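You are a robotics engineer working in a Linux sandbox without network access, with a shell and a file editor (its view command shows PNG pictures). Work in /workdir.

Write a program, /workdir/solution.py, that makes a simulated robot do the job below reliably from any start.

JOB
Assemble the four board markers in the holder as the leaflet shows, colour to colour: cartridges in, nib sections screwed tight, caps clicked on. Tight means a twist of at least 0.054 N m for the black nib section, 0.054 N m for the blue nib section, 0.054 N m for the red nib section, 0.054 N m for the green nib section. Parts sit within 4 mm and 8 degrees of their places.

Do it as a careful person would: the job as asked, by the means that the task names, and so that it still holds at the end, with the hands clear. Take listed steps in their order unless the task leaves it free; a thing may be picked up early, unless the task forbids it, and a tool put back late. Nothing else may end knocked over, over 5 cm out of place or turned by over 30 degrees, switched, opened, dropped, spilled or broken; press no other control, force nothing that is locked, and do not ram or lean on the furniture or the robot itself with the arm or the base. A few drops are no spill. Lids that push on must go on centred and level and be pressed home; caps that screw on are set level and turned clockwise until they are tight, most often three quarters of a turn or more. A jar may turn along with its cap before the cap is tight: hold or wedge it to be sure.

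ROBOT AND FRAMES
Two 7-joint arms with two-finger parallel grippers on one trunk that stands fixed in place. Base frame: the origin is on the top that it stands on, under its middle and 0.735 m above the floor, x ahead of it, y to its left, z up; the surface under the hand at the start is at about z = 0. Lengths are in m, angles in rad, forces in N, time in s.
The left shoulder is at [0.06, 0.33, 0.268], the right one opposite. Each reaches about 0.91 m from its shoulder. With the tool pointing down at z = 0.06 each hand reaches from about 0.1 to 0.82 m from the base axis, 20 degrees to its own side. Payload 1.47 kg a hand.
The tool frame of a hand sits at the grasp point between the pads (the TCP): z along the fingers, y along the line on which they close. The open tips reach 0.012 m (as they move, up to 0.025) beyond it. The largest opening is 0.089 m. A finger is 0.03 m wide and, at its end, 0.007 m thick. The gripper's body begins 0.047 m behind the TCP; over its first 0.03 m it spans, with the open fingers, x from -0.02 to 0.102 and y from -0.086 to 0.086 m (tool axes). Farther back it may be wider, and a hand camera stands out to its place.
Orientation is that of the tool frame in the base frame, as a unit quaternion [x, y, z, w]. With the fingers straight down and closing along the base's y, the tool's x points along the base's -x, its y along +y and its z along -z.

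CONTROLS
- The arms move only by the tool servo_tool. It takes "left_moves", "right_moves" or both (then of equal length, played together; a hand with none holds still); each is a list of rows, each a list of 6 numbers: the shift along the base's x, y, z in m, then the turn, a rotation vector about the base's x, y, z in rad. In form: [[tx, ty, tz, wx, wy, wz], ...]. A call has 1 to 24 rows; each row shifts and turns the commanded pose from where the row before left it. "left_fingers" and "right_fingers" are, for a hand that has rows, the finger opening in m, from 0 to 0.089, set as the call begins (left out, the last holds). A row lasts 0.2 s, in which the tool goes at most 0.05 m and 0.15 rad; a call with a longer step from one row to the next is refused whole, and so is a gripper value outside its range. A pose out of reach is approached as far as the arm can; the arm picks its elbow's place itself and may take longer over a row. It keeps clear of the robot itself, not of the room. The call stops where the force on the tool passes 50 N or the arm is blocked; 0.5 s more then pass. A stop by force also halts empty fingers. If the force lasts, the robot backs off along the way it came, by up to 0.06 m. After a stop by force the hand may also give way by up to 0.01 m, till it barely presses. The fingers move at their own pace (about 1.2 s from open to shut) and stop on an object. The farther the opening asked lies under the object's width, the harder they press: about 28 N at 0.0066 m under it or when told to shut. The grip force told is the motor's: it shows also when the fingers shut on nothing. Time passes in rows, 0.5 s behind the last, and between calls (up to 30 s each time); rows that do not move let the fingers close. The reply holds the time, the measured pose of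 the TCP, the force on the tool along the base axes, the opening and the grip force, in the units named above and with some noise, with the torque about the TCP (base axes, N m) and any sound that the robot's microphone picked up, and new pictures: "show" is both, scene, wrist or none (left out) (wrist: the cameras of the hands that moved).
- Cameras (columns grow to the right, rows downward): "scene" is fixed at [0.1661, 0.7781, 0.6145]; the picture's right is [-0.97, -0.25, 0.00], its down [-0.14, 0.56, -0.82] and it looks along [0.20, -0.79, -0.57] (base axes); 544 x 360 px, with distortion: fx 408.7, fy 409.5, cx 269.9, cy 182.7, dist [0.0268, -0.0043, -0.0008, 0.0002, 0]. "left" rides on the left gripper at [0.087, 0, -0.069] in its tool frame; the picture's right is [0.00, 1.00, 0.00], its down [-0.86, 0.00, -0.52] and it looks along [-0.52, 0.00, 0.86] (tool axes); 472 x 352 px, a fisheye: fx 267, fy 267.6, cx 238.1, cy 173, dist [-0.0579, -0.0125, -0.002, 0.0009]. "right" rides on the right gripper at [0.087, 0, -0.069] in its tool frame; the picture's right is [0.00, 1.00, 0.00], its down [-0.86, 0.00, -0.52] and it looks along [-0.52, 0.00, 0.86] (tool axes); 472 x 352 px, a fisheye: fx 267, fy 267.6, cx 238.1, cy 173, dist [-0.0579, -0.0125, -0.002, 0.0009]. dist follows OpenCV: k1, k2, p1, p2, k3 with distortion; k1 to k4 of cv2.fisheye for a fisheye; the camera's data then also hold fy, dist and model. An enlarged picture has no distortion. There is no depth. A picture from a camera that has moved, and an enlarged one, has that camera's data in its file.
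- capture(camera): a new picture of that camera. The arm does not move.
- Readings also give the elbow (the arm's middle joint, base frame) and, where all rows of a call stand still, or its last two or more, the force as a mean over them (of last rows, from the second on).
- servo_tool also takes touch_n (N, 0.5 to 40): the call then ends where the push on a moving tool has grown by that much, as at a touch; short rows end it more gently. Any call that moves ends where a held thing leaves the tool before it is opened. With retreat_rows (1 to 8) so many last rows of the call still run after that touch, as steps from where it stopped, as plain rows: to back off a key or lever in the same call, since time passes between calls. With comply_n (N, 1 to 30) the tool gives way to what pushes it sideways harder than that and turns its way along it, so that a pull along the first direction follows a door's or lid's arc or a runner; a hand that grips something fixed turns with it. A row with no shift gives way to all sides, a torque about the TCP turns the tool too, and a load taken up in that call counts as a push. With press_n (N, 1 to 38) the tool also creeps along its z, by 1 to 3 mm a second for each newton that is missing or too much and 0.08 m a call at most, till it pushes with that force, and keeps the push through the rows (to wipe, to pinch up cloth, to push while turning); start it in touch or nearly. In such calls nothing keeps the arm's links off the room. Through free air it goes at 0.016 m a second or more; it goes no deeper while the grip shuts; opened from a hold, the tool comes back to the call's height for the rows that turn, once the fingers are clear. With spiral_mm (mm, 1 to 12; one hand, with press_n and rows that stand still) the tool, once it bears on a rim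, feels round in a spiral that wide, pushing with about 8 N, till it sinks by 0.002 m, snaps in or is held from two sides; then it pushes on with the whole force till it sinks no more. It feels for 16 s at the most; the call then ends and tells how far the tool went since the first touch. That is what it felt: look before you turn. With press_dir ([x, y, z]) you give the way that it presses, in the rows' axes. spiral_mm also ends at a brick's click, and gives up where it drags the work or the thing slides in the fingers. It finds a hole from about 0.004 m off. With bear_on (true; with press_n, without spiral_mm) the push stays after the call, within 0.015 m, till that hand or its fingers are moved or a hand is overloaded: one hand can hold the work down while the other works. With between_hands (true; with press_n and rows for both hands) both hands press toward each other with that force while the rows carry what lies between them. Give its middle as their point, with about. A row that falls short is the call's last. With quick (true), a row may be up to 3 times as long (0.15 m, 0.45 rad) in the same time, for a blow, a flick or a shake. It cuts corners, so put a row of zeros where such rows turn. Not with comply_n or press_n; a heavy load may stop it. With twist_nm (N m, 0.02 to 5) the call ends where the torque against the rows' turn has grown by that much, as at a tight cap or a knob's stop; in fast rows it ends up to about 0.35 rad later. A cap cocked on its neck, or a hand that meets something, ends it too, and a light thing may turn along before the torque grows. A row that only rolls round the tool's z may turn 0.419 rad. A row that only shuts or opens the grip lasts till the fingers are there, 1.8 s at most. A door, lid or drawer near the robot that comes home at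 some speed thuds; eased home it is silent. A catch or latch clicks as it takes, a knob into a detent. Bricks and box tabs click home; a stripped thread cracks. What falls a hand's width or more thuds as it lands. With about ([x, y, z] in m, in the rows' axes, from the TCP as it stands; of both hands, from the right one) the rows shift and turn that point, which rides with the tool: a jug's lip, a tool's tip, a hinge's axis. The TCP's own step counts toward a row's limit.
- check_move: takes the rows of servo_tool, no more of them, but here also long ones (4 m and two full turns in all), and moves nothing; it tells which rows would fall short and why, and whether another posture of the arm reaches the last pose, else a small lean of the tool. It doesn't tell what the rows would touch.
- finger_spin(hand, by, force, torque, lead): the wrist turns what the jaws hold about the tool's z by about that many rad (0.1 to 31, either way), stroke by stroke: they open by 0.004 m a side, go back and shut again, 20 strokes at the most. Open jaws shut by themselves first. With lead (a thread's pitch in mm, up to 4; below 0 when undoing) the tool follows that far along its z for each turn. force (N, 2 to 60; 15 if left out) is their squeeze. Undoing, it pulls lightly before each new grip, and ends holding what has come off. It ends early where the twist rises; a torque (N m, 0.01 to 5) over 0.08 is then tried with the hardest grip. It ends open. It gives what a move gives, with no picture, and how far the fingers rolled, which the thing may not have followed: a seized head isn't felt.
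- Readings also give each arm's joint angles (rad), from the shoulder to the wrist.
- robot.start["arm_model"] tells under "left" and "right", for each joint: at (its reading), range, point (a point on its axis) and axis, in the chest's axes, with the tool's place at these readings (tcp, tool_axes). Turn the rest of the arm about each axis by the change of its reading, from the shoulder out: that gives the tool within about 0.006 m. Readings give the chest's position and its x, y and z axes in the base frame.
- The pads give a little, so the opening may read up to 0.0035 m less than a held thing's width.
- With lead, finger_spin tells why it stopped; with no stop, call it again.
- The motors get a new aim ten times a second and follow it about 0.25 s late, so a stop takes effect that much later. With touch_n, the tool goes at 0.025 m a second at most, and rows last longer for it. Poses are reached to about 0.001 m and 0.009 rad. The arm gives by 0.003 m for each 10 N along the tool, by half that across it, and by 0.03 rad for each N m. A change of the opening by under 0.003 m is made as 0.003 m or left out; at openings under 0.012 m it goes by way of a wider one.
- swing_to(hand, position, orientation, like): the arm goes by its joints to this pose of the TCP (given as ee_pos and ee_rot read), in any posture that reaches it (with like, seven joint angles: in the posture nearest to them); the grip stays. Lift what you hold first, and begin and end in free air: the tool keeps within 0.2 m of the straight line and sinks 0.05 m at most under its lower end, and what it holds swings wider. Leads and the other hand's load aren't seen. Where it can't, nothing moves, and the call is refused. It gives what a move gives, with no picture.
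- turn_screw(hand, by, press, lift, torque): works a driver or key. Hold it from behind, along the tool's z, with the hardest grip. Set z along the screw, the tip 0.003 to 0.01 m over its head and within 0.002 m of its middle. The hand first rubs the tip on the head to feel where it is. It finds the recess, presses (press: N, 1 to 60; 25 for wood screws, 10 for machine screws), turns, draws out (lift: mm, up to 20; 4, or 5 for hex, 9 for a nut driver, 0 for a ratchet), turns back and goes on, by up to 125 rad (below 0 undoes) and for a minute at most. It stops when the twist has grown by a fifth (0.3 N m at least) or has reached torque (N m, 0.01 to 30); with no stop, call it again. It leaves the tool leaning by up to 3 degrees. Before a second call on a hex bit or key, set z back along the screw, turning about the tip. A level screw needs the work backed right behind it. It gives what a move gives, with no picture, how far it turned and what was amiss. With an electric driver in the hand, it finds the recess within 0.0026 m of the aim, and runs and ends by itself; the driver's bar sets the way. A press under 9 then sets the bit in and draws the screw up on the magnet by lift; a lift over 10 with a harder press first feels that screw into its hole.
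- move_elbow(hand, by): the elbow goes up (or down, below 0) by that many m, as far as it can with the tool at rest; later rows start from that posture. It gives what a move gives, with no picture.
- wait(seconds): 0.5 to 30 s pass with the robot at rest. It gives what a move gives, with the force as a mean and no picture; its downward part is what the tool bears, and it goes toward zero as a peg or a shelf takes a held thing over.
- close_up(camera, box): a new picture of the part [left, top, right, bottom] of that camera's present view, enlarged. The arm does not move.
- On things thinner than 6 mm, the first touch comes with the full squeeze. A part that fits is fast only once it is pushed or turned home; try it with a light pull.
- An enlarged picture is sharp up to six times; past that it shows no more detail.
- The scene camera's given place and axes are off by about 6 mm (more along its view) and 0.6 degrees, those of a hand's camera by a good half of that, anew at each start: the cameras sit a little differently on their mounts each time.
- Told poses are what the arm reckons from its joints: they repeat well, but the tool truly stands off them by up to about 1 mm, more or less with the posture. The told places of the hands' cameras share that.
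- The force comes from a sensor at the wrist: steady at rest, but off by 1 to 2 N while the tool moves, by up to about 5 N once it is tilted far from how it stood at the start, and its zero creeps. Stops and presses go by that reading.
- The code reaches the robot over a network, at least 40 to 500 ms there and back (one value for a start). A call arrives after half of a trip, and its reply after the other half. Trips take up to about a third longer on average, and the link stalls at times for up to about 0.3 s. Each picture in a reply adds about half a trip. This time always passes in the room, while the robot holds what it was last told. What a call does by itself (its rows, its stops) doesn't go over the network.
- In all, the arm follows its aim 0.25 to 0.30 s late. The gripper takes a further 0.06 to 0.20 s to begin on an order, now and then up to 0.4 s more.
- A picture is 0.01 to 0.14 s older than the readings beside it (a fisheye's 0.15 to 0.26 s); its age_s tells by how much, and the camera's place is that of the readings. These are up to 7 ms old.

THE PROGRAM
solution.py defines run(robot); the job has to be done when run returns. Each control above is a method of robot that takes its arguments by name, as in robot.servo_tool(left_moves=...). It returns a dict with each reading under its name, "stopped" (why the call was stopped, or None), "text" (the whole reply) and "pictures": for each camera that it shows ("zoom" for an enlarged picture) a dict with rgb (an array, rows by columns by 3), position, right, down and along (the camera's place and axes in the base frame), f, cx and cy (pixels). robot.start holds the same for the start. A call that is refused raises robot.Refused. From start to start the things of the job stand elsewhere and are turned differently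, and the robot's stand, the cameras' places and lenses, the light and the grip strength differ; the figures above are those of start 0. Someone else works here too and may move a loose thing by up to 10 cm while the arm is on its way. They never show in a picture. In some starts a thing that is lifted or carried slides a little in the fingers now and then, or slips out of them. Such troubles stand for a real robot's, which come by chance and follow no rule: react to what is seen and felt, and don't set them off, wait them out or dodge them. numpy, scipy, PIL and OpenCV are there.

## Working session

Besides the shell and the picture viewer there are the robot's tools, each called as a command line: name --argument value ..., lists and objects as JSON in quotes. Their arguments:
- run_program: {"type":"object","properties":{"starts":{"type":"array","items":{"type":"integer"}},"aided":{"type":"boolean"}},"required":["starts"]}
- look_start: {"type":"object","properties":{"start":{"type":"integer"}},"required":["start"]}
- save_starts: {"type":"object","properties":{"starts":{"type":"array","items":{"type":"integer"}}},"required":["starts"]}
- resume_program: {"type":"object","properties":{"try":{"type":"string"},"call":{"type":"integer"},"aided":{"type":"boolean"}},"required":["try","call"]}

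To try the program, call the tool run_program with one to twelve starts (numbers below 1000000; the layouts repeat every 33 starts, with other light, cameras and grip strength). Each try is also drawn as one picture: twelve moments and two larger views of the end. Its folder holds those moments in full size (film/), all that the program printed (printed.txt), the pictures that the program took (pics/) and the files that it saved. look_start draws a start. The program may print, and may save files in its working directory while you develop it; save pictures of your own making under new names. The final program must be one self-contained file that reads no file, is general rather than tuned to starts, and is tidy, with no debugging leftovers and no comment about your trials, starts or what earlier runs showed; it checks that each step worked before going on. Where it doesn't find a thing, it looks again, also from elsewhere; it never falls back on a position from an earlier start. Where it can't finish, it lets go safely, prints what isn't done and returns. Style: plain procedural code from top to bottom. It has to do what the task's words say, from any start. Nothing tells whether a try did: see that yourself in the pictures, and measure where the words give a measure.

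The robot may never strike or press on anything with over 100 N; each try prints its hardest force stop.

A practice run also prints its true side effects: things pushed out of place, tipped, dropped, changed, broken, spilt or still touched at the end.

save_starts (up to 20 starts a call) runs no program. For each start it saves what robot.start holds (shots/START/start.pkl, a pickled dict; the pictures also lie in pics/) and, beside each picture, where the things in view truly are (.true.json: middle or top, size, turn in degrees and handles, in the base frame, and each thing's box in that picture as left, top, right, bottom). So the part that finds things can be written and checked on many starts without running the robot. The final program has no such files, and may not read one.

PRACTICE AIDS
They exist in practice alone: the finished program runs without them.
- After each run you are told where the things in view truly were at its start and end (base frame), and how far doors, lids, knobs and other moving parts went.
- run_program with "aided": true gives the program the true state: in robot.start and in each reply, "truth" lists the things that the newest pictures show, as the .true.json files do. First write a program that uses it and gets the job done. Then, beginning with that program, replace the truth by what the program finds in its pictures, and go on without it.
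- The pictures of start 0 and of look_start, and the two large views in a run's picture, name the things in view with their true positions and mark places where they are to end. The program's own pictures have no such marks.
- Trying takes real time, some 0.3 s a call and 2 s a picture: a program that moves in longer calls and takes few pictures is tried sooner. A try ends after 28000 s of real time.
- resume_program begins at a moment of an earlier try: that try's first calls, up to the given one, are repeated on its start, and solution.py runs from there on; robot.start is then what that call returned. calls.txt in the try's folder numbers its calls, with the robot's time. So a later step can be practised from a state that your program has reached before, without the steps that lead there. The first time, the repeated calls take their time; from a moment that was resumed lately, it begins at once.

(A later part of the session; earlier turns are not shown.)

```bash
cd /workdir; wc -l src/*; cat src/40_look.py; free -m
```

```text
   22 src/00_head.py
  132 src/10_kin.py
  258 src/20_shapes.py
  157 src/30_motion.py
   81 src/40_look.py
  246 src/45_fit.py
  179 src/50_find.py
  138 src/55_search.py
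  218 src/60_plan.py
  283 src/70_handle.py
  180 src/80_top.py
   63 src/90_job.py
 1957 total
# ---------------------------------------------------------------- taking pictures
def read_lens(hand):
    """The hand camera's data, with its place in the tool frame."""
    picture = world['robot'].start['pictures'][hand]
    return dict(eye=CAMERA_PLACE, axes=CAMERA_AXES, dist=picture['dist'], size=np.array(picture['rgb'].shape[1::-1]),
                f=np.array([picture['f'], picture['fy']]), centre=np.array([picture['cx'], picture['cy']]))


def camera_pose(view, lens, zeros):
    """The true poses of the tool and of its camera in a view, for a calibration of the camera and of the arm."""
    shift, skew = pose_error(view['hand'], view['posture'], zeros)
    p, R = view['told_p'] + shift, skew @ view['told_R']
    return dict(p=p, R=R, eye=p + R @ lens['eye'], axes=R @ lens['axes'])


def close_up(hand, point, radius, masked=True):
    """An enlarged picture of the ball round a point, taken at rest, as a view: the picture with its camera's place."""
    lens = world['lens'][hand]
    command('wait', seconds=0.6)
    p, R = tool_pose(hand)
    ray = ((point - p) @ R - lens['eye']) @ lens['axes']
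    off = angle_between(ray, [0, 0, 1])
    pixel = lens['centre'] + lens['f'] * unit(ray[:2]) * off * (1 + lens['dist'] @ off ** np.array([2, 4, 6, 8]))
    half = np.clip(lens['f'][0] * np.arctan2(radius, np.linalg.norm(ray)), 38, 150)
    pixel = np.clip(pixel, half, lens['size'] - half)
    reply = world['robot'].close_up(camera=hand, box=np.r_[pixel - half, pixel + half].round().astype(int).tolist())
    picture = reply['pictures']['zoom']
    axes = np.column_stack([picture['right'], picture['down'], picture['along']])
    view = dict(rgb=picture['rgb'], f=picture['f'], centre=np.array([picture['cx'], picture['cy']]), masked=masked,
                hand=hand, posture=reading(hand, 'joint angles'), opening=reading(hand, 'grip_width'),
                told_p=reading(hand, 'ee_pos'), told_R=axes @ CAMERA_AXES.T)
    return add_layers(dict(view, **camera_pose(view, lens, world['zeros'][hand])))


def viewpoints(hand, point, distance, count, below_middle=-0.25):
    """Postures from which the camera sees the point, from directions as unlike as can be.

    The point lies by the given angle below the picture's middle; unless told otherwise, clear of the fingers.
    """
    lens = world['lens'][hand]
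    sight = frame(CAMERA_AXES @ [0, np.sin(below_middle), np.cos(below_middle)], [1, 0, 0])
    solids, balls = air_solids(hand), tool_balls(hand)
    stand, things = robot_solids(hand), room_solids() + thing_solids()
    near = reading(hand, 'joint angles')
    options = []
    for slant, azimuth in itertools.product((0.25, 0.5), np.arange(12) * np.pi / 6):
        back = np.cos(slant) * UP + np.sin(slant) * heading(azimuth)
        line = point + np.linspace(0.03, distance, 40)[:, None] * back
        if gap_to(stand, line, 0.0) < 0.01:
            continue
        rolls = [frame(-back, heading(roll)) @ sight.T for roll in np.arange(6) * np.pi / 3]
        q = np.vstack([inverse(hand, point + distance * back - R @ lens['eye'], R) for R in rolls])
        cost = strain(hand, q) + 0.15 * np.linalg.norm(q - near, axis=1)
        best = np.argsort(cost)[:60:4]
        if len(best):
            q, cost = q[best], cost[best]
            fine = (arm_gap(hand, q, balls, solids) > 0.015) & (cost < 2.5) & ~barred(hand, q)
            cost = cost + 2 * crowding(hand, q, balls) + 10 * (gap_to(things, line, 0.0) < 0.012)
            if fine.any():
                options.append((back, q[fine][cost[fine].argmin()], cost[fine].min()))
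    if len(options) < count:
        return []
    backs, costs = np.array([o[0] for o in options]), np.array([o[2] for o in options])
    sets = np.array(list(itertools.combinations(range(len(options)), count)))
    apart = angle_between(backs[:, None], backs)[sets[:, :, None], sets[:, None]] + 9 * np.eye(count)
    return [options[i][1] for i in sets[np.argmax(apart.min((1, 2)) - 0.1 * costs[sets].mean(1))]]


def look_round(point, distance=0.47, radius=0.18, count=3, hands=HANDS):
    """Views of the table round a point from several sides, by the first of the hands that can get there."""
    for hand in hands:
        postures = viewpoints(hand, point, distance, count)
        if postures:
            views = []
            while postures:
                here = reading(hand, 'joint angles')
                postures.sort(key=lambda q: -np.abs(q - here).max())
                if go_to(hand, postures.pop()):
                    views.append(close_up(hand, point, radius))
            return views
    return []
               total        used        free      shared  buff/cache   available
Mem:            3984         395        3283          13         566        3589
Swap:              0           0           0
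```

```bash
cd /workdir; cat src/50_find.py; cat dev/build.sh
```

```text
# ---------------------------------------------------------------- finding things
GOOD_MATCH = 0.45
FAIR_MATCH = 0.3


def spots(views, colour, height, count):
    """The places at a height where the views agree on a small patch of the colour, the clearest first."""
    x, y = np.meshgrid(np.arange(-0.08, 0.64, 0.003), np.arange(-0.3, 0.82, 0.003))
    grid = np.stack([x, y, np.full(x.shape, height)], 2)
    values = np.array([sample(view, colour, grid) for view in views])
    seen = np.isfinite(values).sum(0)
    shared = np.where(seen > 1, np.nansum(values, 0) - np.nan_to_num(values).max(0) / 2, 0) / np.maximum(seen - 0.5, 1)
    patch = ndimage.gaussian_filter(shared, 1.5) - ndimage.gaussian_filter(shared, 7)
    peaks = (patch == ndimage.maximum_filter(patch, 7)) & (patch > 0.1)
    places = grid[peaks][np.argsort(-patch[peaks])]
    return [place for place in places if len(showing(views, place)) > 1][:count]


def find_holder(views):
    """The holder's pose and the colours of its holes, found by its red tag or at its last place, or None."""
    guesses = [(1, world['holder'])] if 'holder' in world else []
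    axes = np.repeat(turn_about(2, np.arange(180) * np.pi / 90), 4, 0)
    for tag in spots(views, 'red', 0.037, 8):
        tops = tag - (axes @ np.tile([[[x], [TAG_PLACE], [0]] for x in HOLE_PLACES], (180, 1, 1)))[:, :, 0]
        scores = holder_match(showing(views, tag), tops, axes, coarse=True)
        guesses += [(scores[i], dict(top=tops[i], axes=axes[i])) for i in np.argsort(-scores)[:2]]
    found = []
    for _, holder in sorted(guesses, key=lambda guess: -guess[0])[:4]:
        near = showing(views, holder['top']) or views
        holder = fit_holder(holder, near, (0.003, 0.003, 0.004, 0.03))
        tags = holder['top'] + np.array([[x, TAG_PLACE, 0] for x in HOLE_PLACES]) @ holder['axes'].T
        looks = np.nansum([[sample(view, colour, tags[None])[0] for colour in COLOURS] for view in views], 0)
        order = max(itertools.permutations(range(4)), key=lambda slots: looks[range(4), slots].sum())
        if holder['match'] > GOOD_MATCH and looks[range(4), order].min() > 0.5:
            found.append(dict(holder, holes={colour: HOLE_PLACES[slot] for colour, slot in zip(COLOURS, order)}))
    return max(found, key=lambda holder: holder['match'], default=None)


def resting_axes(kind):
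    """Groups of the directions that a part's axis may have at rest, each with the height of its spot."""
    spot, dip = SHAPES[kind]['spot'], SHAPES[kind]['dip']
    lying = np.array([heading(a) * np.cos(dip) - UP * np.sin(dip) for a in np.arange(24) * np.pi / 12])
    groups = [(lying, SHAPES[kind]['rest'] - spot * np.sin(dip)), (UP[None], spot + 0.003)]
    return groups + [(-UP[None], spot)] if kind == 'cap' else groups


def odd_axes(kind):
    """Such groups for a part that leans on something, or lies or stands on a rack or on the holder."""
    sloping = np.array([heading(a) * np.cos(slope) + UP * np.sin(slope)
                        for a in np.arange(24) * np.pi / 12 for slope in np.arange(-3, 4) * 0.28])
    return ([(sloping, height) for height in (0.015, 0.03, 0.045)]
            + [(UP[None], SHAPES[kind]['spot'] + foot) for foot in (0.019, 0.035)])


def turned_round(part):
    """A part's pose with its ends swapped and its coloured stretch where it was."""
    lying_nib = part['kind'] == 'nib' and not is_upright(part)
    axis = part['axis'] * [-1, -1, 1 if lying_nib else -1]
    return dict(part, axis=axis, base=part['base'] + (part['axis'] - axis) * SHAPES[part['kind']]['hue'] / 2)


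def slid_along(part, views):
    """A part's best pose on the line of its axis."""
    bases = part['base'] + np.outer(np.linspace(-0.6, 0.6, 61) * SHAPES[part['kind']]['hue'], part['axis'])
    return dict(part, base=bases[part_match(part, views, bases, np.tile(part['axis'], (61, 1))).argmax()])


def refit(part, views, shift, turn):
    """A loose part's pose from views from several sides, from a guess that may have it the wrong way round."""
    axes, spread = frame(UP, part['axis']), np.array([shift, shift, shift, turn, turn, 0.15])
    if is_long(part['kind']):
        part = fit_part(part, views, axes, spread)
        guesses = [slid_along(guess, views) for guess in (part, turned_round(part))]
    else:
        guesses = [part, turned_round(part)] if part['kind'] == 'nib' else [part]
    part = max((fit_part(guess, views, axes, spread) for guess in guesses), key=lambda fit: fit['match'])
    if part['kind'] == 'cap' and right_way_round(part, views) < 0:
        part = turned_round(part)
    return fit_part(part, views, axes, spread / 2)


def rack_slots():
    middle, axes = world['board']
    return middle + np.outer(RACK_SLOTS, axes[:, 1]) + RACK_PLACE * axes[:, 0]


def rough_poses(part, views, solids, groups):
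    """The most likely poses of a part outside the solids, each with the views that show it.

    Black spots are many, and run together with shadows and racks, so more of them are tried, and more widely.
    """
    reach, count = (4, 16) if part['colour'] == 'black' else (2, 6)
    x, y = np.meshgrid(*[np.arange(-reach, reach + 1) * 0.004] * 2)
    shifts, guesses = np.stack([x.ravel(), y.ravel(), 0 * x.ravel()], 1), []
    for directions, height in groups:
        axes = np.repeat(directions, len(shifts), 0)
        places, more = spots(views, part['colour'], height + 0.005, 60), 0
        if 'board' in world and is_long(part['kind']) and len(directions) == 1:
            places, more = list(rack_slots() + UP * (height + 0.005)) + places, 4
        for place in [place for place in places if gap_to(solids, place[None], 0.0) > 0][:count + more]:
            near = showing(views, place)
            if len(near) > 1:
                bases = place + np.tile(shifts, (len(directions), 1)) - axes * SHAPES[part['kind']]['spot']
                scores = part_match(part, near, bases, axes, coarse=True)
                best = scores.argmax()
                guesses.append((scores[best], dict(part, base=bases[best], axis=axes[best]), near))
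    distinct = []
    for score, guess, near in sorted(guesses, key=lambda guess: -guess[0]):
        if score > 0.15 and all(np.linalg.norm(guess['base'] - other['base']) > 0.006 for other, _ in distinct):
            distinct.append((guess, near))
    return distinct[:2 * len(groups)]


def find_parts(views, names, solids):
    """The poses of those of the named parts that the views show outside the solids. A single one may rest anyhow."""
    candidates = []
    for kind, colour in names:
        groups = resting_axes(kind) + (odd_axes(kind) if len(names) == 1 else [])
        candidates += [refit(guess, near, 0.003, 0.1 if len(names) == 1 else 0.04)
                       for guess, near in rough_poses(dict(kind=kind, colour=colour), views, solids, groups)]
    found = {}
    for part in sorted(candidates, key=lambda part: -part['match']):
        name = part['kind'], part['colour']
        taken = [solid for other in found.values() for solid in part_solids(other)]
        spot = part['base'] + part['axis'] * SHAPES[part['kind']]['spot']
        if name not in found and part['match'] > FAIR_MATCH and gap_to(taken + solids, spot[None], 0.002) > 0:
            found[name] = part
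    return found


def locate_board(parts):
    """The board's middle and axes, from the row in which barrels and cartridges stand in their racks, or None."""
    rods = np.array([part['base'] * [1, 1, 0] for part in parts.values() if part['axis'][2] > 0.9])
    board, most = None, 5
    for (left, right), slot in itertools.product(itertools.permutations(rods, 2), RACK_SLOTS):
        if left[1] - right[1] > 0.24:
            axes = frame(UP, np.cross(left - right, UP))
            apart = rods[:, None] - left - np.outer(RACK_SLOTS - slot, axes[:, 1])
            misses = np.linalg.norm(apart, axis=2)
            count = np.maximum(0, 1 - (misses / 0.006) ** 2).sum()
            if count > most:
                board, most = (left + apart[misses < 0.006].mean(0) - axes @ [RACK_PLACE, slot, 0], axes), count
    return board


def at_rest(part):
    """A loose part's pose with the height and slope that the board or the table gives it, where that is plain."""
    kind, (middle, axes) = part['kind'], world['board']
    lying, dip = not is_upright(part), SHAPES[kind]['dip']
    ends = part['base'] + np.outer([0, 0.8 * length_of(kind)], part['axis'])
    outside = (np.abs((ends - middle) @ axes) - BOARD_HALF)[:, :2].max(1)
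    if outside.max() > -0.002 and outside.min() < 0.011:
        return part
    axis = unit(part['axis'] * [1, 1, 0]) * np.cos(dip) - UP * np.sin(dip) if lying else UP * np.sign(part['axis'][2])
    base = middle_of(part) - axis * length_of(kind) / 2
    height = BOARD_TOP * (outside.max() < 0) + (SHAPES[kind]['rest'] if lying else length_of(kind) * (axis[2] < 0))
    plain = abs(base[2] - height) < 0.003 and angle_between(axis, part['axis']) < 0.08
    return dict(part, axis=axis, base=np.r_[base[:2], height]) if plain else part


def locate_leaflet(views):
    """The foot and axes of the leaflet, by the grey panel on it; if that isn't seen, a pose that keeps well off it."""
    middle, axes = world['board']
    foot, lean = middle + axes[:, 0] * 0.171, turn_about(1, LEAFLET_LEAN)
    edges = [([0, y, u], [0, 0, way]) for y in np.linspace(-0.19, -0.06, 12) for u, way in ((0.049, -1), (0.091, 1))]
    edges += [([0, y, u], [0, way, 0]) for u in np.linspace(0.052, 0.088, 8) for y, way in ((-0.195, -1), (-0.057, 1))]
    points, ways = np.moveaxis(np.array(edges), 1, 0) @ (axes @ lean).T
    near = showing(views, foot + points.mean(0)) or views

    def score(offsets, widths=(0.001, 0.003)):
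        moved = foot + offsets[:, None, :2] @ axes.T[:2] + points + offsets[:, None, 2:] * np.cross(UP, points)
        return agreement([rise(view, 'pale', moved, ways[None], widths) for view in near])

    grid = np.array(list(itertools.product(np.arange(-0.05, 0.07, 0.005), np.arange(-0.07, 0.07, 0.005), [0])))
    rough = grid[np.argmax(score(grid, (0.004,)))]
    offset = rough + climb(lambda offsets: score(rough + offsets), np.array([0.003, 0.003, 0.02]))
    if score(offset[None])[0] < 0.3:
        return foot - axes[:, 0] * 0.03, axes
    return foot + axes[:, :2] @ offset[:2], turn_about(2, offset[2]) @ axes
#!/bin/bash
# dev/build.sh [extra files]: src/*.py (+ extras, appended) -> solution.py
cd /workdir; python3 - "$@" <<'P'
import sys,glob
parts=[open(f).read().strip('\n') for f in sorted(glob.glob('src/*.py'))+sys.argv[1:]]
open('solution.py','w').write('\n\n\n'.join(parts)+'\n')
P
python3 -c "import ast;ast.parse(open('/workdir/solution.py').read())"
```

```bash
cd /workdir; cat src/45_fit.py; cat src/55_search.py
```

```text
# ---------------------------------------------------------------- matching shapes to pictures
def add_layers(view):
    """Adds how light, how pale and how much like each colour every pixel is, blank where the gripper hides it."""
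    rgb = cv2.GaussianBlur(view['rgb'].astype(np.float32), (0, 0), 0.7) + 8
    r, g, b = np.moveaxis(rgb, 2, 0)
    view.update(light=np.log(rgb.max(2)), pale=np.log(rgb.min(2)), r=np.log(r), g=np.log(g), b=np.log(b))
    view['red'] = np.clip((1 - np.maximum(g, b) / r - 0.25) / 0.25, 0, 1)
    view['green'] = np.clip((1 - np.maximum(r, b) / g - 0.2) / 0.2, 0, 1)
    view['blue'] = np.clip((1 - np.maximum(r, g) / b - 0.22) / 0.25, 0, 1)
    hidden = np.zeros(r.shape, np.uint8)
    if view['masked']:
        for corners in finger_blocks(view['opening']):
            outline = cv2.convexHull(pixels_of(view, corners @ view['R'].T + view['p']).round().astype(np.int32))
            cv2.fillConvexPoly(hidden, outline, 1)
    usual = np.percentile(view['light'], 75)
    view['black'] = np.clip(usual - view['light'] - 0.1, 0, 1.5) * (1 - view['red'] - view['green'] - view['blue'])
    for layer in COLOURS + ('light', 'pale', 'r', 'g', 'b'):
        view[layer] = np.where(hidden, np.nan, view[layer]).astype(np.float32)
    return view


def finger_blocks(opening):
    """The corners, in the tool frame, of blocks that cover the fingers and their links."""
    tip, inner = fingertip(opening), opening / 2
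    blocks = [([-0.016, 0.016], [inner - 0.0005, inner + 0.008], [tip - 0.04, tip + 0.0005]),
              ([-0.012, 0.012], [inner, inner + 0.014], [tip - 0.04, tip - 0.009]),
              ([-0.02, 0.02], [inner, inner + 0.04], [-0.055, tip - 0.038])]
    return [np.array(list(itertools.product(*block))) * [1, side, 1] for block in blocks for side in (1, -1)]


def pixels_of(view, points):
    ahead = (points - view['eye']) @ view['axes']
    return view['centre'] + view['f'] * ahead[..., :2] / np.maximum(ahead[..., 2:], 1e-3)


def sample(view, layer, points):
    """A layer's values at the points (an array n by ... by 3); not a number where the view does not show them."""
    where = pixels_of(view, points).astype(np.float32).reshape(len(points), -1, 2)
    return cv2.remap(view[layer], where, None, cv2.INTER_LINEAR, borderValue=np.nan).reshape(points.shape[:-1])


def showing(views, point):
    """Those of the views that have the point in their picture, clear of its border."""
    around = point + 0.015 * np.vstack([np.eye(3), -np.eye(3)])
    return [view for view in views if np.isfinite(sample(view, 'pale', around[None])).all()]


def rise(view, layer, points, ways, widths):
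    """How much a layer rises across edges (n by m points, and the ways across them), from -1 to 1 for each width."""
    if layer == 'contrast':
        channels = [rise(view, channel, points, ways, np.array(widths) * 0.4) for channel in 'rgb']
        return np.minimum(np.linalg.norm(channels, axis=0), 1)
    across = ways[:, :, None] * np.array(widths)[:, None]
    difference = sample(view, layer, points[:, :, None] + across) - sample(view, layer, points[:, :, None] - across)
    return np.tanh(2 * difference).reshape(len(points), -1)


def agreement(responses):
    """One score for each pose, from the responses of its edges in the views; hidden edges count but little."""
    responses = np.concatenate(responses, 1)
    return 1.2 * np.nansum(responses, 1) / (np.isfinite(responses).sum(1) + 0.2 * responses.shape[1])


def widths_for(view, point):
    """Edges are probed the more widely, the farther off they are."""
    return np.array([0.002, 0.005, 0.011]) * (np.linalg.norm(point - view['eye']) + 0.03)


def climb(score, spread, rounds=14, count=100):
    """The offsets, of about the given spread, that get the best score (the cross-entropy method)."""
    mean, shape = np.zeros(len(spread)), np.eye(len(spread))
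    for _ in range(rounds):
        tries = world['chance'].multivariate_normal(mean, shape, count, method='eigh')
        tries[0] = mean
        best = tries[np.argsort(-score(tries * spread))[:count // 7]]
        shape = 0.3 * shape + 0.7 * (best - mean).T @ (best - mean) / len(best)
        mean = best.mean(0)
    return mean * spread


def camera_offset(views):
    """How far a hand's camera sits from its told place, by where it sees the fingers, and how well they match."""
    tip, inner = fingertip(views[0]['opening']), views[0]['opening'] / 2
    share = np.linspace(0.1, 0.9, 6)[:, None, None]
    points = (FINGER_EDGES[:, 0] * (1 - share) + FINGER_EDGES[:, 1] * share) + [0, inner, tip]
    outward = unit(np.cross(FINGER_EDGES[:, 1] - FINGER_EDGES[:, 0], points - CAMERA_PLACE))
    points, outward = (np.vstack([a, a * [1, -1, 1]]).reshape(-1, 3) for a in (points, outward))

    def score(offsets, widths):
        return agreement([rise(view, 'light', (points - offsets[:, None]) @ view['R'].T + view['p'],
                               outward[None] @ view['R'].T, widths) for view in views])

    rough = climb(lambda offsets: score(offsets, (0.0005, 0.0012, 0.0025)), np.full(3, 0.005), 10, 500)
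    offset = rough + climb(lambda offsets: score(rough + offsets, (0.0002, 0.0005)), np.full(3, 0.001))
    return offset, score(offset[None], (0.0004,))[0]


def holder_edges():
    """Points on the rims of the holes, the tags and the top itself, with the ways across them toward the white."""
    edges = []
    for x in HOLE_PLACES:
        edges += [([x, 0, 0] + 0.0102 * heading(a), heading(a)) for a in np.arange(8) * np.pi / 4]
        for side in (1, -1):
            edges += [([x + side * 0.012, TAG_PLACE + y, 0], [side, 0, 0]) for y in (-0.003, 0.003)]
            edges += [([x + along, TAG_PLACE + side * 0.006, 0], [0, side, 0]) for along in (-0.007, 0.007)]
            edges += [([x * 1.2, side * HOLDER_HALF[1], 0], [0, -side, 0]),
                      ([side * HOLDER_HALF[0], x / 3, 0], [-side, 0, 0])]
    return np.moveaxis(np.array(edges), 1, 0)


def holder_match(views, tops, axes, coarse=False):
    """How well the views show the holder at each of the poses."""
    points, ways = (edges @ np.swapaxes(axes, 1, 2) for edges in holder_edges())
    return agreement([rise(view, 'pale', points + tops[:, None], ways,
                           (0.004,) if coarse else widths_for(view, tops[0])) for view in views])


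def fit_holder(holder, views, spread):
    """The holder's best pose near a guess; the spread is that of its place in x, y and z and of its turn."""
    def poses(offsets):
        return holder['top'] + offsets[:, :3], turn_about(2, offsets[:, 3]) @ holder['axes']

    tops, axes = poses(climb(lambda offsets: holder_match(views, *poses(offsets)), np.array(spread))[None])
    return dict(holder, top=tops[0], axes=axes[0], match=holder_match(views, tops, axes)[0])


def holder_sightings(holder, views):
    """For each view that shows the holder well: that view, points of the holder, and their pixels in it."""
    points, sightings = holder_edges()[0][::3], []
    for view in showing(views, holder['top']):
        fit = fit_holder(holder, [view], (0.005, 0.005, 0.005, 0.02))
        fit = fit_holder(fit, [view], (0.001, 0.001, 0.003, 0.005))
        places = fit['top'] + points @ fit['axes'].T
        shown = np.isfinite(sample(view, 'pale', places[None])[0])
        if fit['match'] > 0.65:
            sightings.append((view, points[shown], pixels_of(view, places[shown])))
    return sightings


def fit_arms(holder, views):
    """The holder's pose, the cameras' data and the joints' zeros that make the views of the holder agree.

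    A camera is turned about its fingers, so that it goes on seeing them in their place.
    """
    sightings = holder_sightings(holder, views)
    spread = np.array([0.05, 0.05, 0.05, 0.1] + ([0.006] * 3 + [0.002] * 7) * len(HANDS))

    def calibration(values):
        offsets, lenses, zeros = values * spread, {}, {}
        for hand, own in zip(HANDS, offsets[4:].reshape(len(HANDS), -1)):
            lens, turn = world['lens'][hand], Rotation.from_rotvec(own[:3]).as_matrix()
            lenses[hand], zeros[hand] = dict(lens, eye=turn @ lens['eye'], axes=turn @ lens['axes']), own[3:]
        moved = dict(holder, top=holder['top'] + offsets[:3], axes=turn_about(2, offsets[3]) @ holder['axes'])
        return moved, lenses, zeros

    def misfit(values):
        moved, lenses, zeros = calibration(values)
        errors = [values]
        for view, points, pixels in sightings:
            view = dict(view, **camera_pose(view, lenses[view['hand']], zeros[view['hand']]))
            off = pixels_of(view, moved['top'] + points @ moved['axes'].T) - pixels
            errors.append(off.ravel() / view['f'] / 0.002)
        return np.concatenate(errors)

    return calibration(optimize.least_squares(misfit, np.zeros(len(spread)), loss='soft_l1').x)


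def part_edges(edges, eye, bases, axes):
    """For n poses of a part: points on the given edges as they are seen from the eye, and the ways across them."""
    sight = bases + axes * edges[0][1] - eye
    along = (sight * axes).sum(1, keepdims=True)
    distance = np.linalg.norm(sight - along * axes, axis=1, keepdims=True) + 1e-9
    away = (sight - along * axes) / distance
    side = np.cross(axes, away)
    cos = along / np.hypot(along, distance)
    onward = np.sqrt(1 - cos ** 2) * axes - cos * away
    probes = []
    for what, s, *sizes in edges:
        if what == 'side':
            end, r, end_r, count = sizes
            slope = (end_r - r) / (end - s)
            behind = np.clip((slope * along - r) / distance, -1, 1)
            for share, sign in itertools.product((np.arange(count) + 0.5) / count, (1, -1)):
                radial = behind * away + sign * np.sqrt(1 - behind ** 2) * side
                probes.append((s + share * (end - s), radial * (r + share * (end_r - r)), unit(slope * axes - radial)))
        elif what == 'dot':
            for a in np.arange(8) * np.pi / 4:
                radial = np.sin(a) * side + np.cos(a) * away
                probes.append((s, radial * sizes[0], radial * 0.5))
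        else:
            sign = -1 if what == 'foot' else 1
            behind = -1 if what == 'band' else np.where(cos * sign > 0, -1, 1)
            for a in np.linspace(-1.1, 1.1, 6 if sizes[0] > 0.003 else 2):
                inward = -axes if what == 'band' else -unit(np.abs(cos) * np.sin(a) * side + sign * np.cos(a) * onward)
                probes.append((s, sizes[0] * (np.sin(a) * side + np.cos(a) * behind * away), inward))
    return np.stack([bases + axes * s + radial for s, radial, _ in probes], 1), np.stack([way for *_, way in probes], 1)


def part_match(part, views, bases, axes, coarse=False):
    """How well the views show a part at each of the poses."""
    shape = SHAPES[part['kind']]
    looks = shape.get('held' if 'width' in part else 'seated' if 'sunk' in part else 'edges', shape['edges'])
    return agreement([rise(view, part['colour'] if look == 'colour' else look,
                           *part_edges(edges, view['eye'], bases, axes),
                           (0.003,) if coarse else widths_for(view, bases[0]))
                      for view in views for look, edges in looks.items()])


def fit_part(part, views, axes, spread, pivot=None):
    """A part's best pose near a guess; the spread is that of its shifts along and its turns about the given axes.

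    It turns about its middle, or about the place on its axis that the pivot gives.
    """
    spread, pivot = np.array(spread) + 1e-9, length_of(part['kind']) / 2 if pivot is None else pivot

    def poses(offsets):
        turned = Rotation.from_rotvec(offsets[:, 3:] @ axes.T).apply(part['axis'])
        return part['base'] + offsets[:, :3] @ axes.T + (part['axis'] - turned) * pivot, turned

    def score(offsets):
        return part_match(part, views, *poses(offsets)) - 0.004 * ((offsets / spread) ** 2).sum(1)

    bases, turned = poses(climb(score, spread)[None])
    return dict(part, base=bases[0], axis=turned[0], match=part_match(part, views, bases, turned)[0])


def right_way_round(cap, views):
    """Above zero if the views show the cap's lower end to be the wider one and hollow, below zero if its upper end."""
    votes = []
    for view in views:
        sight = unit(middle_of(cap) - view['eye'])
        facing = sight @ cap['axis']
        near = -unit(sight - facing * cap['axis'])
        side = np.cross(near, cap['axis'])
        places, radii = np.array([0.002, 0.004, 0.006, 0.032, 0.034, 0.036]), np.linspace(0.008, 0.013, 26)
        across = cap['base'] + places[:, None, None, None] * cap['axis'] + np.outer([1, -1], radii)[:, :, None] * side
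        falls = np.maximum(-np.diff(sample(view, cap['colour'], across), axis=2), 0) ** 2
        widths = ((falls * radii[1:]).sum(2) / (falls.sum(2) + 1e-9)).sum(1)
        taper = np.median(widths[:3]) - np.median(widths[3:])
        votes.append(np.clip(taper / 0.0012, -1, 1) if abs(taper) < 0.003 else 0)
        a = np.linspace(-1.1, 1.1, 9)[:, None]
        end = cap['base'] + cap['axis'] * (0 if facing > 0 else length_of('cap')) + near * 0.0035
        light = sample(view, 'light', np.array([end + a * 0.003 * side,
                                                middle_of(cap) + 0.0104 * (np.cos(a) * near + np.sin(a) * side)]))
        votes.append(4 * facing * np.clip(np.percentile(light[1], 25) - np.median(light[0]) - 0.5, -0.5, 0.5))
    return np.nansum(votes)
# ---------------------------------------------------------------- searching the table
# Two sets of places to look at, each of which covers the table in front of the robot.
SURVEYS = ([(0.44, -0.03), (0.16, -0.03), (0.16, 0.25), (0.44, 0.25), (0.44, 0.53), (0.16, 0.53)],
           [(0.25, 0.68), (0.47, 0.66), (0.5, 0.39), (0.3, 0.39), (0.06, 0.16), (0.3, 0.11), (0.5, 0.11),
            (0.33, -0.17)])


def calibrate_camera(hand):
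    """Measures where the hand's camera really sits, by its own fingers against the table."""
    set_fingers(hand, 0.04)
    for ahead in (0.3, 0.22, 0.38):
        views = []
        for posture in viewpoints(hand, np.array([ahead, SHOULDER[hand][1] * 0.35, 0]), 0.45, 2, 0.12):
            if go_to(hand, posture):
                p, R = tool_pose(hand)
                views.append(close_up(hand, p + R @ [0.01, 0, 0.015], 0.04, masked=False))
        offset, match = camera_offset(views) if views else (None, 0)
        if match > 0.6:
            world['lens'][hand]['eye'] = CAMERA_PLACE + offset
            return True
    return False


def calibrate_arms(views):
    """Corrects both arms and their cameras' axes by the holder as they see it. Adds to the views and corrects them."""
    for hand in HANDS:
        views += look_round(world['holder']['top'], 0.36, 0.11, 5, [hand])
    holder, world['lens'], world['zeros'] = fit_arms(world['holder'], views)
    for view in views:
        view.update(camera_pose(view, world['lens'][view['hand']], world['zeros'][view['hand']]))
    world['holder'] = fit_holder(holder, showing(views, holder['top']), (0.001, 0.001, 0.001, 0.005))


def survey(places):
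    return [view for x, y in places for view in look_round(np.array([x, y, 0.02]))]


def note_holder(holder):
    """Takes over a new pose of the holder; what is set in it goes along."""
    world['holder'] = holder
    for name, part in world['parts'].items():
        if 'sunk' in part:
            note_seated(name, part['sunk'])


def note_seated(name, sunk=0.0):
    """Notes a part as being in the holder, so far below its seat."""
    seat = seat_pose(name)
    world['parts'][name] = dict(seat, base=seat['base'] - UP * sunk, sunk=sunk)


def look_for_holder():
    """Finds the holder anew, first round its last place and then everywhere."""
    views = look_round(world['holder']['top'], 0.45, 0.2)
    for places in SURVEYS + ([],):
        holder = find_holder(views) if len(views) > 1 else None
        if holder:
            if np.linalg.norm(holder['top'] - world['holder']['top']) > 0.02:
                views += look_round(holder['top'], 0.4, 0.13)
            if abs(holder['top'][2] - world['holder']['top'][2]) < 0.004:
                holder['top'][2] = world['holder']['top'][2]
            note_holder(fit_holder(holder, showing(views, holder['top']) or views, (0.001, 0.001, 0, 0.005)))
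            return True
        views += survey(places)
    return False


def ruled_out(kind):
    """Where a missing part is not looked for. The empty holes of the racks look much like short black parts."""
    holes = [] if is_long(kind) else [rod(slot, slot + UP * 0.055, 0.012, False) for slot in rack_slots()]
    return room_solids() + robot_solids('left') + thing_solids() + holes


def identify(guess, views):
    """The best fit near a guess, of its own kind or of the kind that looks like it and is still loose."""
    alike = [kind for kind in KINDS if is_long(kind) == is_long(guess['kind'])
             and 'sunk' not in world['parts'].get((kind, guess['colour']), {})]
    return max((refit(dict(guess, kind=kind), views, 0.003, 0.08) for kind in alike), key=lambda fit: fit['match'])


def confirm(part):
    """Looks closely at what seems to be a loose part, notes what it turns out to be, and tells whether it is that."""
    kind, colour = part['kind'], part['colour']
    views, least = look_round(middle_of(part), 0.34, 0.05 + 0.4 * length_of(kind)), 0.38 if is_long(kind) else 0.52
    if len(views) > 1:
        part = identify(part, views)
        if part['match'] < least + 0.1:
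            afresh = [identify(guess, views) for guess in find_parts(views, [(kind, colour)], ruled_out(kind)).values()]
            part = max([part] + afresh, key=lambda fit: fit['match'])
    name, lowest = (part['kind'], colour), part_balls(part)[:, 2].min()
    if lowest > 0.001 and part['match'] > world['parts'].get(name, dict(match=least))['match']:
        world['parts'][name] = at_rest(part)
    return (kind, colour) in world['parts']


def note_parts(names, views):
    """Notes those of the parts that the views show and a close look confirms; tells whether all are now known."""
    mistaken = []
    for _ in range(5):
        missing = [name for name in names if name not in world['parts']]
        found = find_parts(views, missing, ruled_out(names[0][0]) + mistaken)
        if not found:
            break
        mistaken += [solid for part in found.values() if not confirm(part) for solid in part_solids(part)]
    return all(name in world['parts'] for name in names)


def look_for(name, place):
    """Finds a part anew, first round the place where it was last and then everywhere."""
    world['parts'].pop(name, None)
    if note_parts([name], look_round(np.r_[place[:2], 0.02], 0.42, 0.17)):
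        return True
    return any(note_parts([name], survey(places)) for places in SURVEYS)


def take_stock():
    """Finds the holder, the board, the leaflet and, as far as they show, the parts; tells whether work can begin."""
    names, views = list(itertools.product(KINDS, COLOURS)), []
    for places in SURVEYS:
        views += survey(places)
        if 'holder' not in world:
            holder = find_holder(views)
            if not holder:
                continue
            world['holder'] = holder
            calibrate_arms(views)
        if 'board' not in world:
            rods = find_parts(views, names[:8], robot_solids('left') + [holder_solid()])
            board = locate_board(rods)
            if not board:
                continue
            world['board'] = board
            world['leaflet'] = locate_leaflet(views)
            world['parts'] = {name: at_rest(part) for name, part in rods.items() if part['axis'][2] > 0.9
                              and np.linalg.norm(rack_slots() - part['base'] * [1, 1, 0], axis=1).min() < 0.005}
        if note_parts(names[:8], views) & note_parts(names[8:], views):
            break
    return 'board' in world
```

```bash
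cd /workdir; cat src/80_top.py src/90_job.py
```

```text
# ---------------------------------------------------------------- working on a marker from above
# The twist, in N m, at which a nib section is taken as tight; the job asks for 0.054.
TWIST = 0.09


def free_rolls(stance):
    """The least and the greatest angle to which the tool can roll all the way down to a stance, or None."""
    hand, above, rolls = stance['hand'], stance['above'], np.linspace(-4, 4, 81)
    shoulder = SHOULDER[OTHER[hand]]
    solids = room_solids() + robot_solids(hand) + [rod(shoulder, shoulder + UP * 0.02, 0.125, True)]
    start, free = forward(hand, above), True
    for posture in slide(hand, above[None], stance['p'] - start['p'][0])[0][:, 0]:
        q = posture + np.outer(rolls * np.sign(start['axes'][0, 6, 2]), np.eye(7)[6])
        free &= (np.abs(q[:, 6]) < 2.1) & (arm_gap(hand, q, gripper_balls(stance['opening']), solids) > 0.015)
    stretches = ndimage.label(free)[0]
    return rolls[stretches == stretches[40]][[0, -1]] if free[39:42].all() else None


def stance_on_top(part, opening):
    """The best stance with the fingers straight down over a seated part. A hand that has failed there counts less."""
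    load = dict(part, base=UP * (fingertip(opening) + NIB_SHOULDER), axis=-UP)
    options = []
    for hand, azimuth in itertools.product(HANDS, np.arange(8) * np.pi / 4):
        R = frame(-UP, heading(azimuth))
        failures = len(world['barred'][hand])
        pose = dict(load=load, p=part['base'] - R @ load['base'], R=R, opening=opening, cost=2 * failures)
        for stance in postures_for(hand, pose, 3):
            rolls = free_rolls(stance)
            if rolls is not None:
                cost = stance['cost'] - 0.5 * np.ptp(rolls) + 0.2 * abs(rolls.mean())
                options.append(dict(stance, rolls=rolls, cost=cost))
    return cheapest(options)


def give_up(stance):
    """Takes the hand up from a stance in which it has failed, and bars that."""
    world['barred'][stance['hand']].append(stance['above'])
    rise_clear(stance['hand'])


def roll_to(stance, roll, p):
    """Takes the tool to a place, and rolls it the direct way to an angle that is counted from the stance."""
    here, R = tool_pose(stance['hand'])
    now = np.arctan2(*(R @ stance['R'].T)[[1, 0], 0])
    now += 2 * np.pi * np.round((np.mean(stance['rolls']) - now) / (2 * np.pi))
    servo(stance['hand'], p - here, UP * (roll - now), turn_step=0.14 if np.linalg.norm(p - here) > 0.003 else 0.4)
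    return settle_at(stance['hand'], p, turn_about(2, roll) @ stance['R'])


def look_down_on(stance, part):
    """A seated part's pose as the hand sees it from above in two rolls, or None if it isn't there."""
    hover, middle = stance['p'] + UP * 0.055, np.mean(stance['rolls'])
    if feel_to(stance['hand'], hover, tool_pose(stance['hand'])[1]) > 0.005:
        return None
    views = []
    for roll in np.clip([middle - 1.1, middle + 1.1], *stance['rolls']):
        roll_to(stance, roll, hover)
        views.append(close_up(stance['hand'], middle_of(part), 0.04))
    for shift, turn in ((0.002, 0.03), (0.0007, 0.015)):
        part = fit_part(part, views, np.eye(3), (shift, shift, shift, turn, turn, 0))
    return part if part['match'] > (0.55 if part['kind'] == 'cap' else FAIR_MATCH) else None


def come_over(name, opening):
    """Brings a hand over a seated part; returns its stance and the part's exact pose, or None if it isn't there."""
    for attempt in range(2):
        stance = stance_on_top(world['parts'][name], opening)
        if stance:
            set_fingers(stance['hand'], opening)
            part = go_to(stance['hand'], stance['above']) and look_down_on(stance, world['parts'][name])
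            if part:
                return stance, part
            give_up(stance)
        if attempt == 0:
            look_for_holder()
    return None


def bear_down(hand, p, force):
    """Builds up or eases off a push on what is under the tool, over a place; tells whether that went without a stop."""
    start = reading(hand, 'ft_force')[2]
    return not any(servo(hand, (p - tool_pose(hand)[0]) * [1, 1, 0], rows=4, press_n=max(push, 1))
                   for push in np.linspace(start, force, int(abs(force - start) / 9) + 2)[1:].tolist() + [force])


def stroke(stance, p, angle, force, **options):
    """Grips the nib section and turns it clockwise while pressing it down, which keeps the barrel from turning along.

    Tells whether the twist ended the turn.
    """
    hand = stance['hand']
    set_fingers(hand, 0.008)
    stopped = bear_down(hand, p, force) and servo(hand, turn=-UP * angle, press_n=force, **options)
    bear_down(hand, p, 1)
    set_fingers(hand, stance['opening'])
    return 'torque' in str(stopped)


def tighten(stance, p):
    """Sets the finger tips on the nib section's shoulder and turns it hard; tells whether the twist was reached."""
    hand, angle = stance['hand'], min(np.ptp(stance['rolls']), 1.5)
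    roll_to(stance, np.mean(stance['rolls']) + angle / 2, p)
    set_fingers(hand, 0.018)
    servo(hand, -UP * 0.004, step=0.001, touch_n=2)
    return stroke(stance, p, angle, 32, turn_step=0.07, twist_nm=TWIST)


def screw_tight(name):
    """Screws a seated nib section down until the twist is reached. Tells 'done', 'failed' or that it is 'gone'."""
    found = come_over(name, 0.028)
    if not found:
        return 'gone'
    stance, nib = found
    hand, sweep = stance['hand'], np.ptp(stance['rolls'])
    home = seat_pose(name)['base'][2] - SHAPES['nib']['home']
    for least in (SHAPES['nib']['home'], 0, 0):
        p = np.r_[(nib['base'] + nib['axis'] * NIB_SHOULDER)[:2], home + NIB_SHOULDER + fingertip(0) + 0.002]
        depth = max(nib['base'][2] - home, least)
        settle_at(hand, p + UP * (depth + 0.035), tool_pose(hand)[1])
        if feel_to(hand, p + UP * depth, tool_pose(hand)[1], 3) > 0.003:
            break
        for to_go in np.arange(depth, -0.001, -0.93 * THREAD_PITCH * sweep / (2 * np.pi)):
            roll_to(stance, stance['rolls'][1], p + UP * max(to_go, 0))
            stroke(stance, p, sweep, 14 if to_go < depth else 6, turn_step=0.25)
        stops = 0
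        for _ in range(5):
            stops += stops < 2 and tighten(stance, p)
        nib = look_down_on(stance, world['parts'][name])
        if not nib:
            break
        if stops == 2 and nib['base'][2] < home + 0.003:
            rise_clear(hand)
            note_seated(name, SHAPES['nib']['home'])
            return 'done'
    give_up(stance)
    return 'failed'


def click_on(name):
    """Presses a seated cap home with the shut fingers. Tells 'done', 'failed' or that it is 'gone'."""
    found = come_over(name, 0.028)
    if not found:
        return 'gone'
    stance, cap = found
    hand, R = stance['hand'], tool_pose(stance['hand'])[1]
    top, earlier = cap['base'] + cap['axis'] * length_of('cap') + UP * fingertip(0), world['heard']
    set_fingers(hand, 0)
    if settle_at(hand, top + UP * 0.008, R):
        feel_to(hand, top - UP * 0.004, R, 2, 0.002)
        bear_down(hand, top, 18)
        if world['heard'] == earlier:
            bear_down(hand, top, 30)
        bear_down(hand, top, 1)
    servo(hand, UP * 0.02)
    set_fingers(hand, stance['opening'])
    cap = look_down_on(stance, cap)
    home = seat_pose(name)['base'][2] - SHAPES['cap']['home']
    if cap and cap['base'][2] < home + (0.0035 if 'snap' in world['heard'] else 0.001):
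        rise_clear(hand)
        note_seated(name, SHAPES['cap']['home'])
        return 'done'
    give_up(stance)
    return 'failed'


def check_standing(name):
    """Looks whether a barrel or a cartridge has sunk into its place. Tells 'done' or that it is 'gone'."""
    note_seated(name, SHAPES[name[0]]['home'])
    part = world['parts'][name]
    top = part['base'] + UP * length_of(name[0])
    hand = min(HANDS, key=lambda hand: np.linalg.norm(tool_pose(hand)[0] - top))
    views = [close_up(hand, top - UP * 0.02, 0.05)]
    for attempt in range(2):
        matches = [fit_part(part, [view], np.eye(3), (0.0015, 0.0015, 0, 0, 0, 0))['match'] for view in views]
        if max(matches, default=0) > (0.7 if name[0] == 'cartridge' else 0.4):
            return 'done'
        if attempt == 0 and look_for_holder():
            part = world['parts'][name]
            views = look_round(part['base'] + UP * (length_of(name[0]) - 0.02), 0.3, 0.05)
    return 'gone'
# ---------------------------------------------------------------- the job
def fit_in(name):
    """Brings one part in and, if it is a nib section or a cap, fastens it; tells whether that worked.

    A part that is nowhere to be seen may be in its place after all, so that is checked as well.
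    """
    finish = {'nib': screw_tight, 'cap': click_on}.get(name[0], check_standing)
    if name not in world['parts'] and not look_for(name, world['board'][0]):
        return False
    for _ in range(5):
        if 'sunk' not in world['parts'][name]:
            if not bring_in(name) and (name in world['parts'] or any(world['held'].values())):
                return False
            lift_bars()
            note_seated(name)
        outcome = finish(name)
        if outcome == 'done':
            return True
        if outcome == 'gone' and not look_for(name, world['parts'][name]['base']):
            note_seated(name)
    return False


def assemble(steps):
    """Does the steps in their order, and strikes off each one that is done."""
    for hand in HANDS:
        servo(hand, UP * max(0.001, 0.34 - tool_pose(hand)[0][2]), step=0.04)
    if calibrate_camera('right') and calibrate_camera('left') and take_stock():
        while steps and fit_in(steps[0]):
            steps.pop(0)


def withdraw(hand):
    """Puts down what the hand may still hold, and takes it out of the way."""
    load = world['held'][hand]
    places = open_places((load['kind'], load['colour'])) if load else []
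    lay_down(hand, places)
    if still_held(hand):
        if places:
            servo(hand, (middle_of(places[0]) - tool_pose(hand)[0]) * [1, 1, 0], touch_n=5)
        servo(hand, -UP * tool_pose(hand)[0][2], step=0.005, touch_n=3)
        let_go(hand, load['width'] + 0.01)
    rise_clear(hand)
    park(hand)


def run(robot):
    """Does the job, clears both hands away, and says what is left undone."""
    world.update(robot=robot, reading=robot.start, heard='', leeway=0, parts={}, held=dict.fromkeys(HANDS),
                 chance=np.random.default_rng(0))
    lift_bars()
    world.update(lens={hand: read_lens(hand) for hand in HANDS}, zeros=dict.fromkeys(HANDS, np.zeros(7)))
    steps = list(itertools.product(KINDS, COLOURS))
    try:
        assemble(steps)
    except Exception as trouble:
        print('The work had to stop:', repr(trouble))
    for hand in HANDS:
        withdraw(hand)
    if steps:
        print('Not done:', ', '.join(f'{colour} {kind}' for kind, colour in steps))
    else:
        print('All four markers are assembled.')
```

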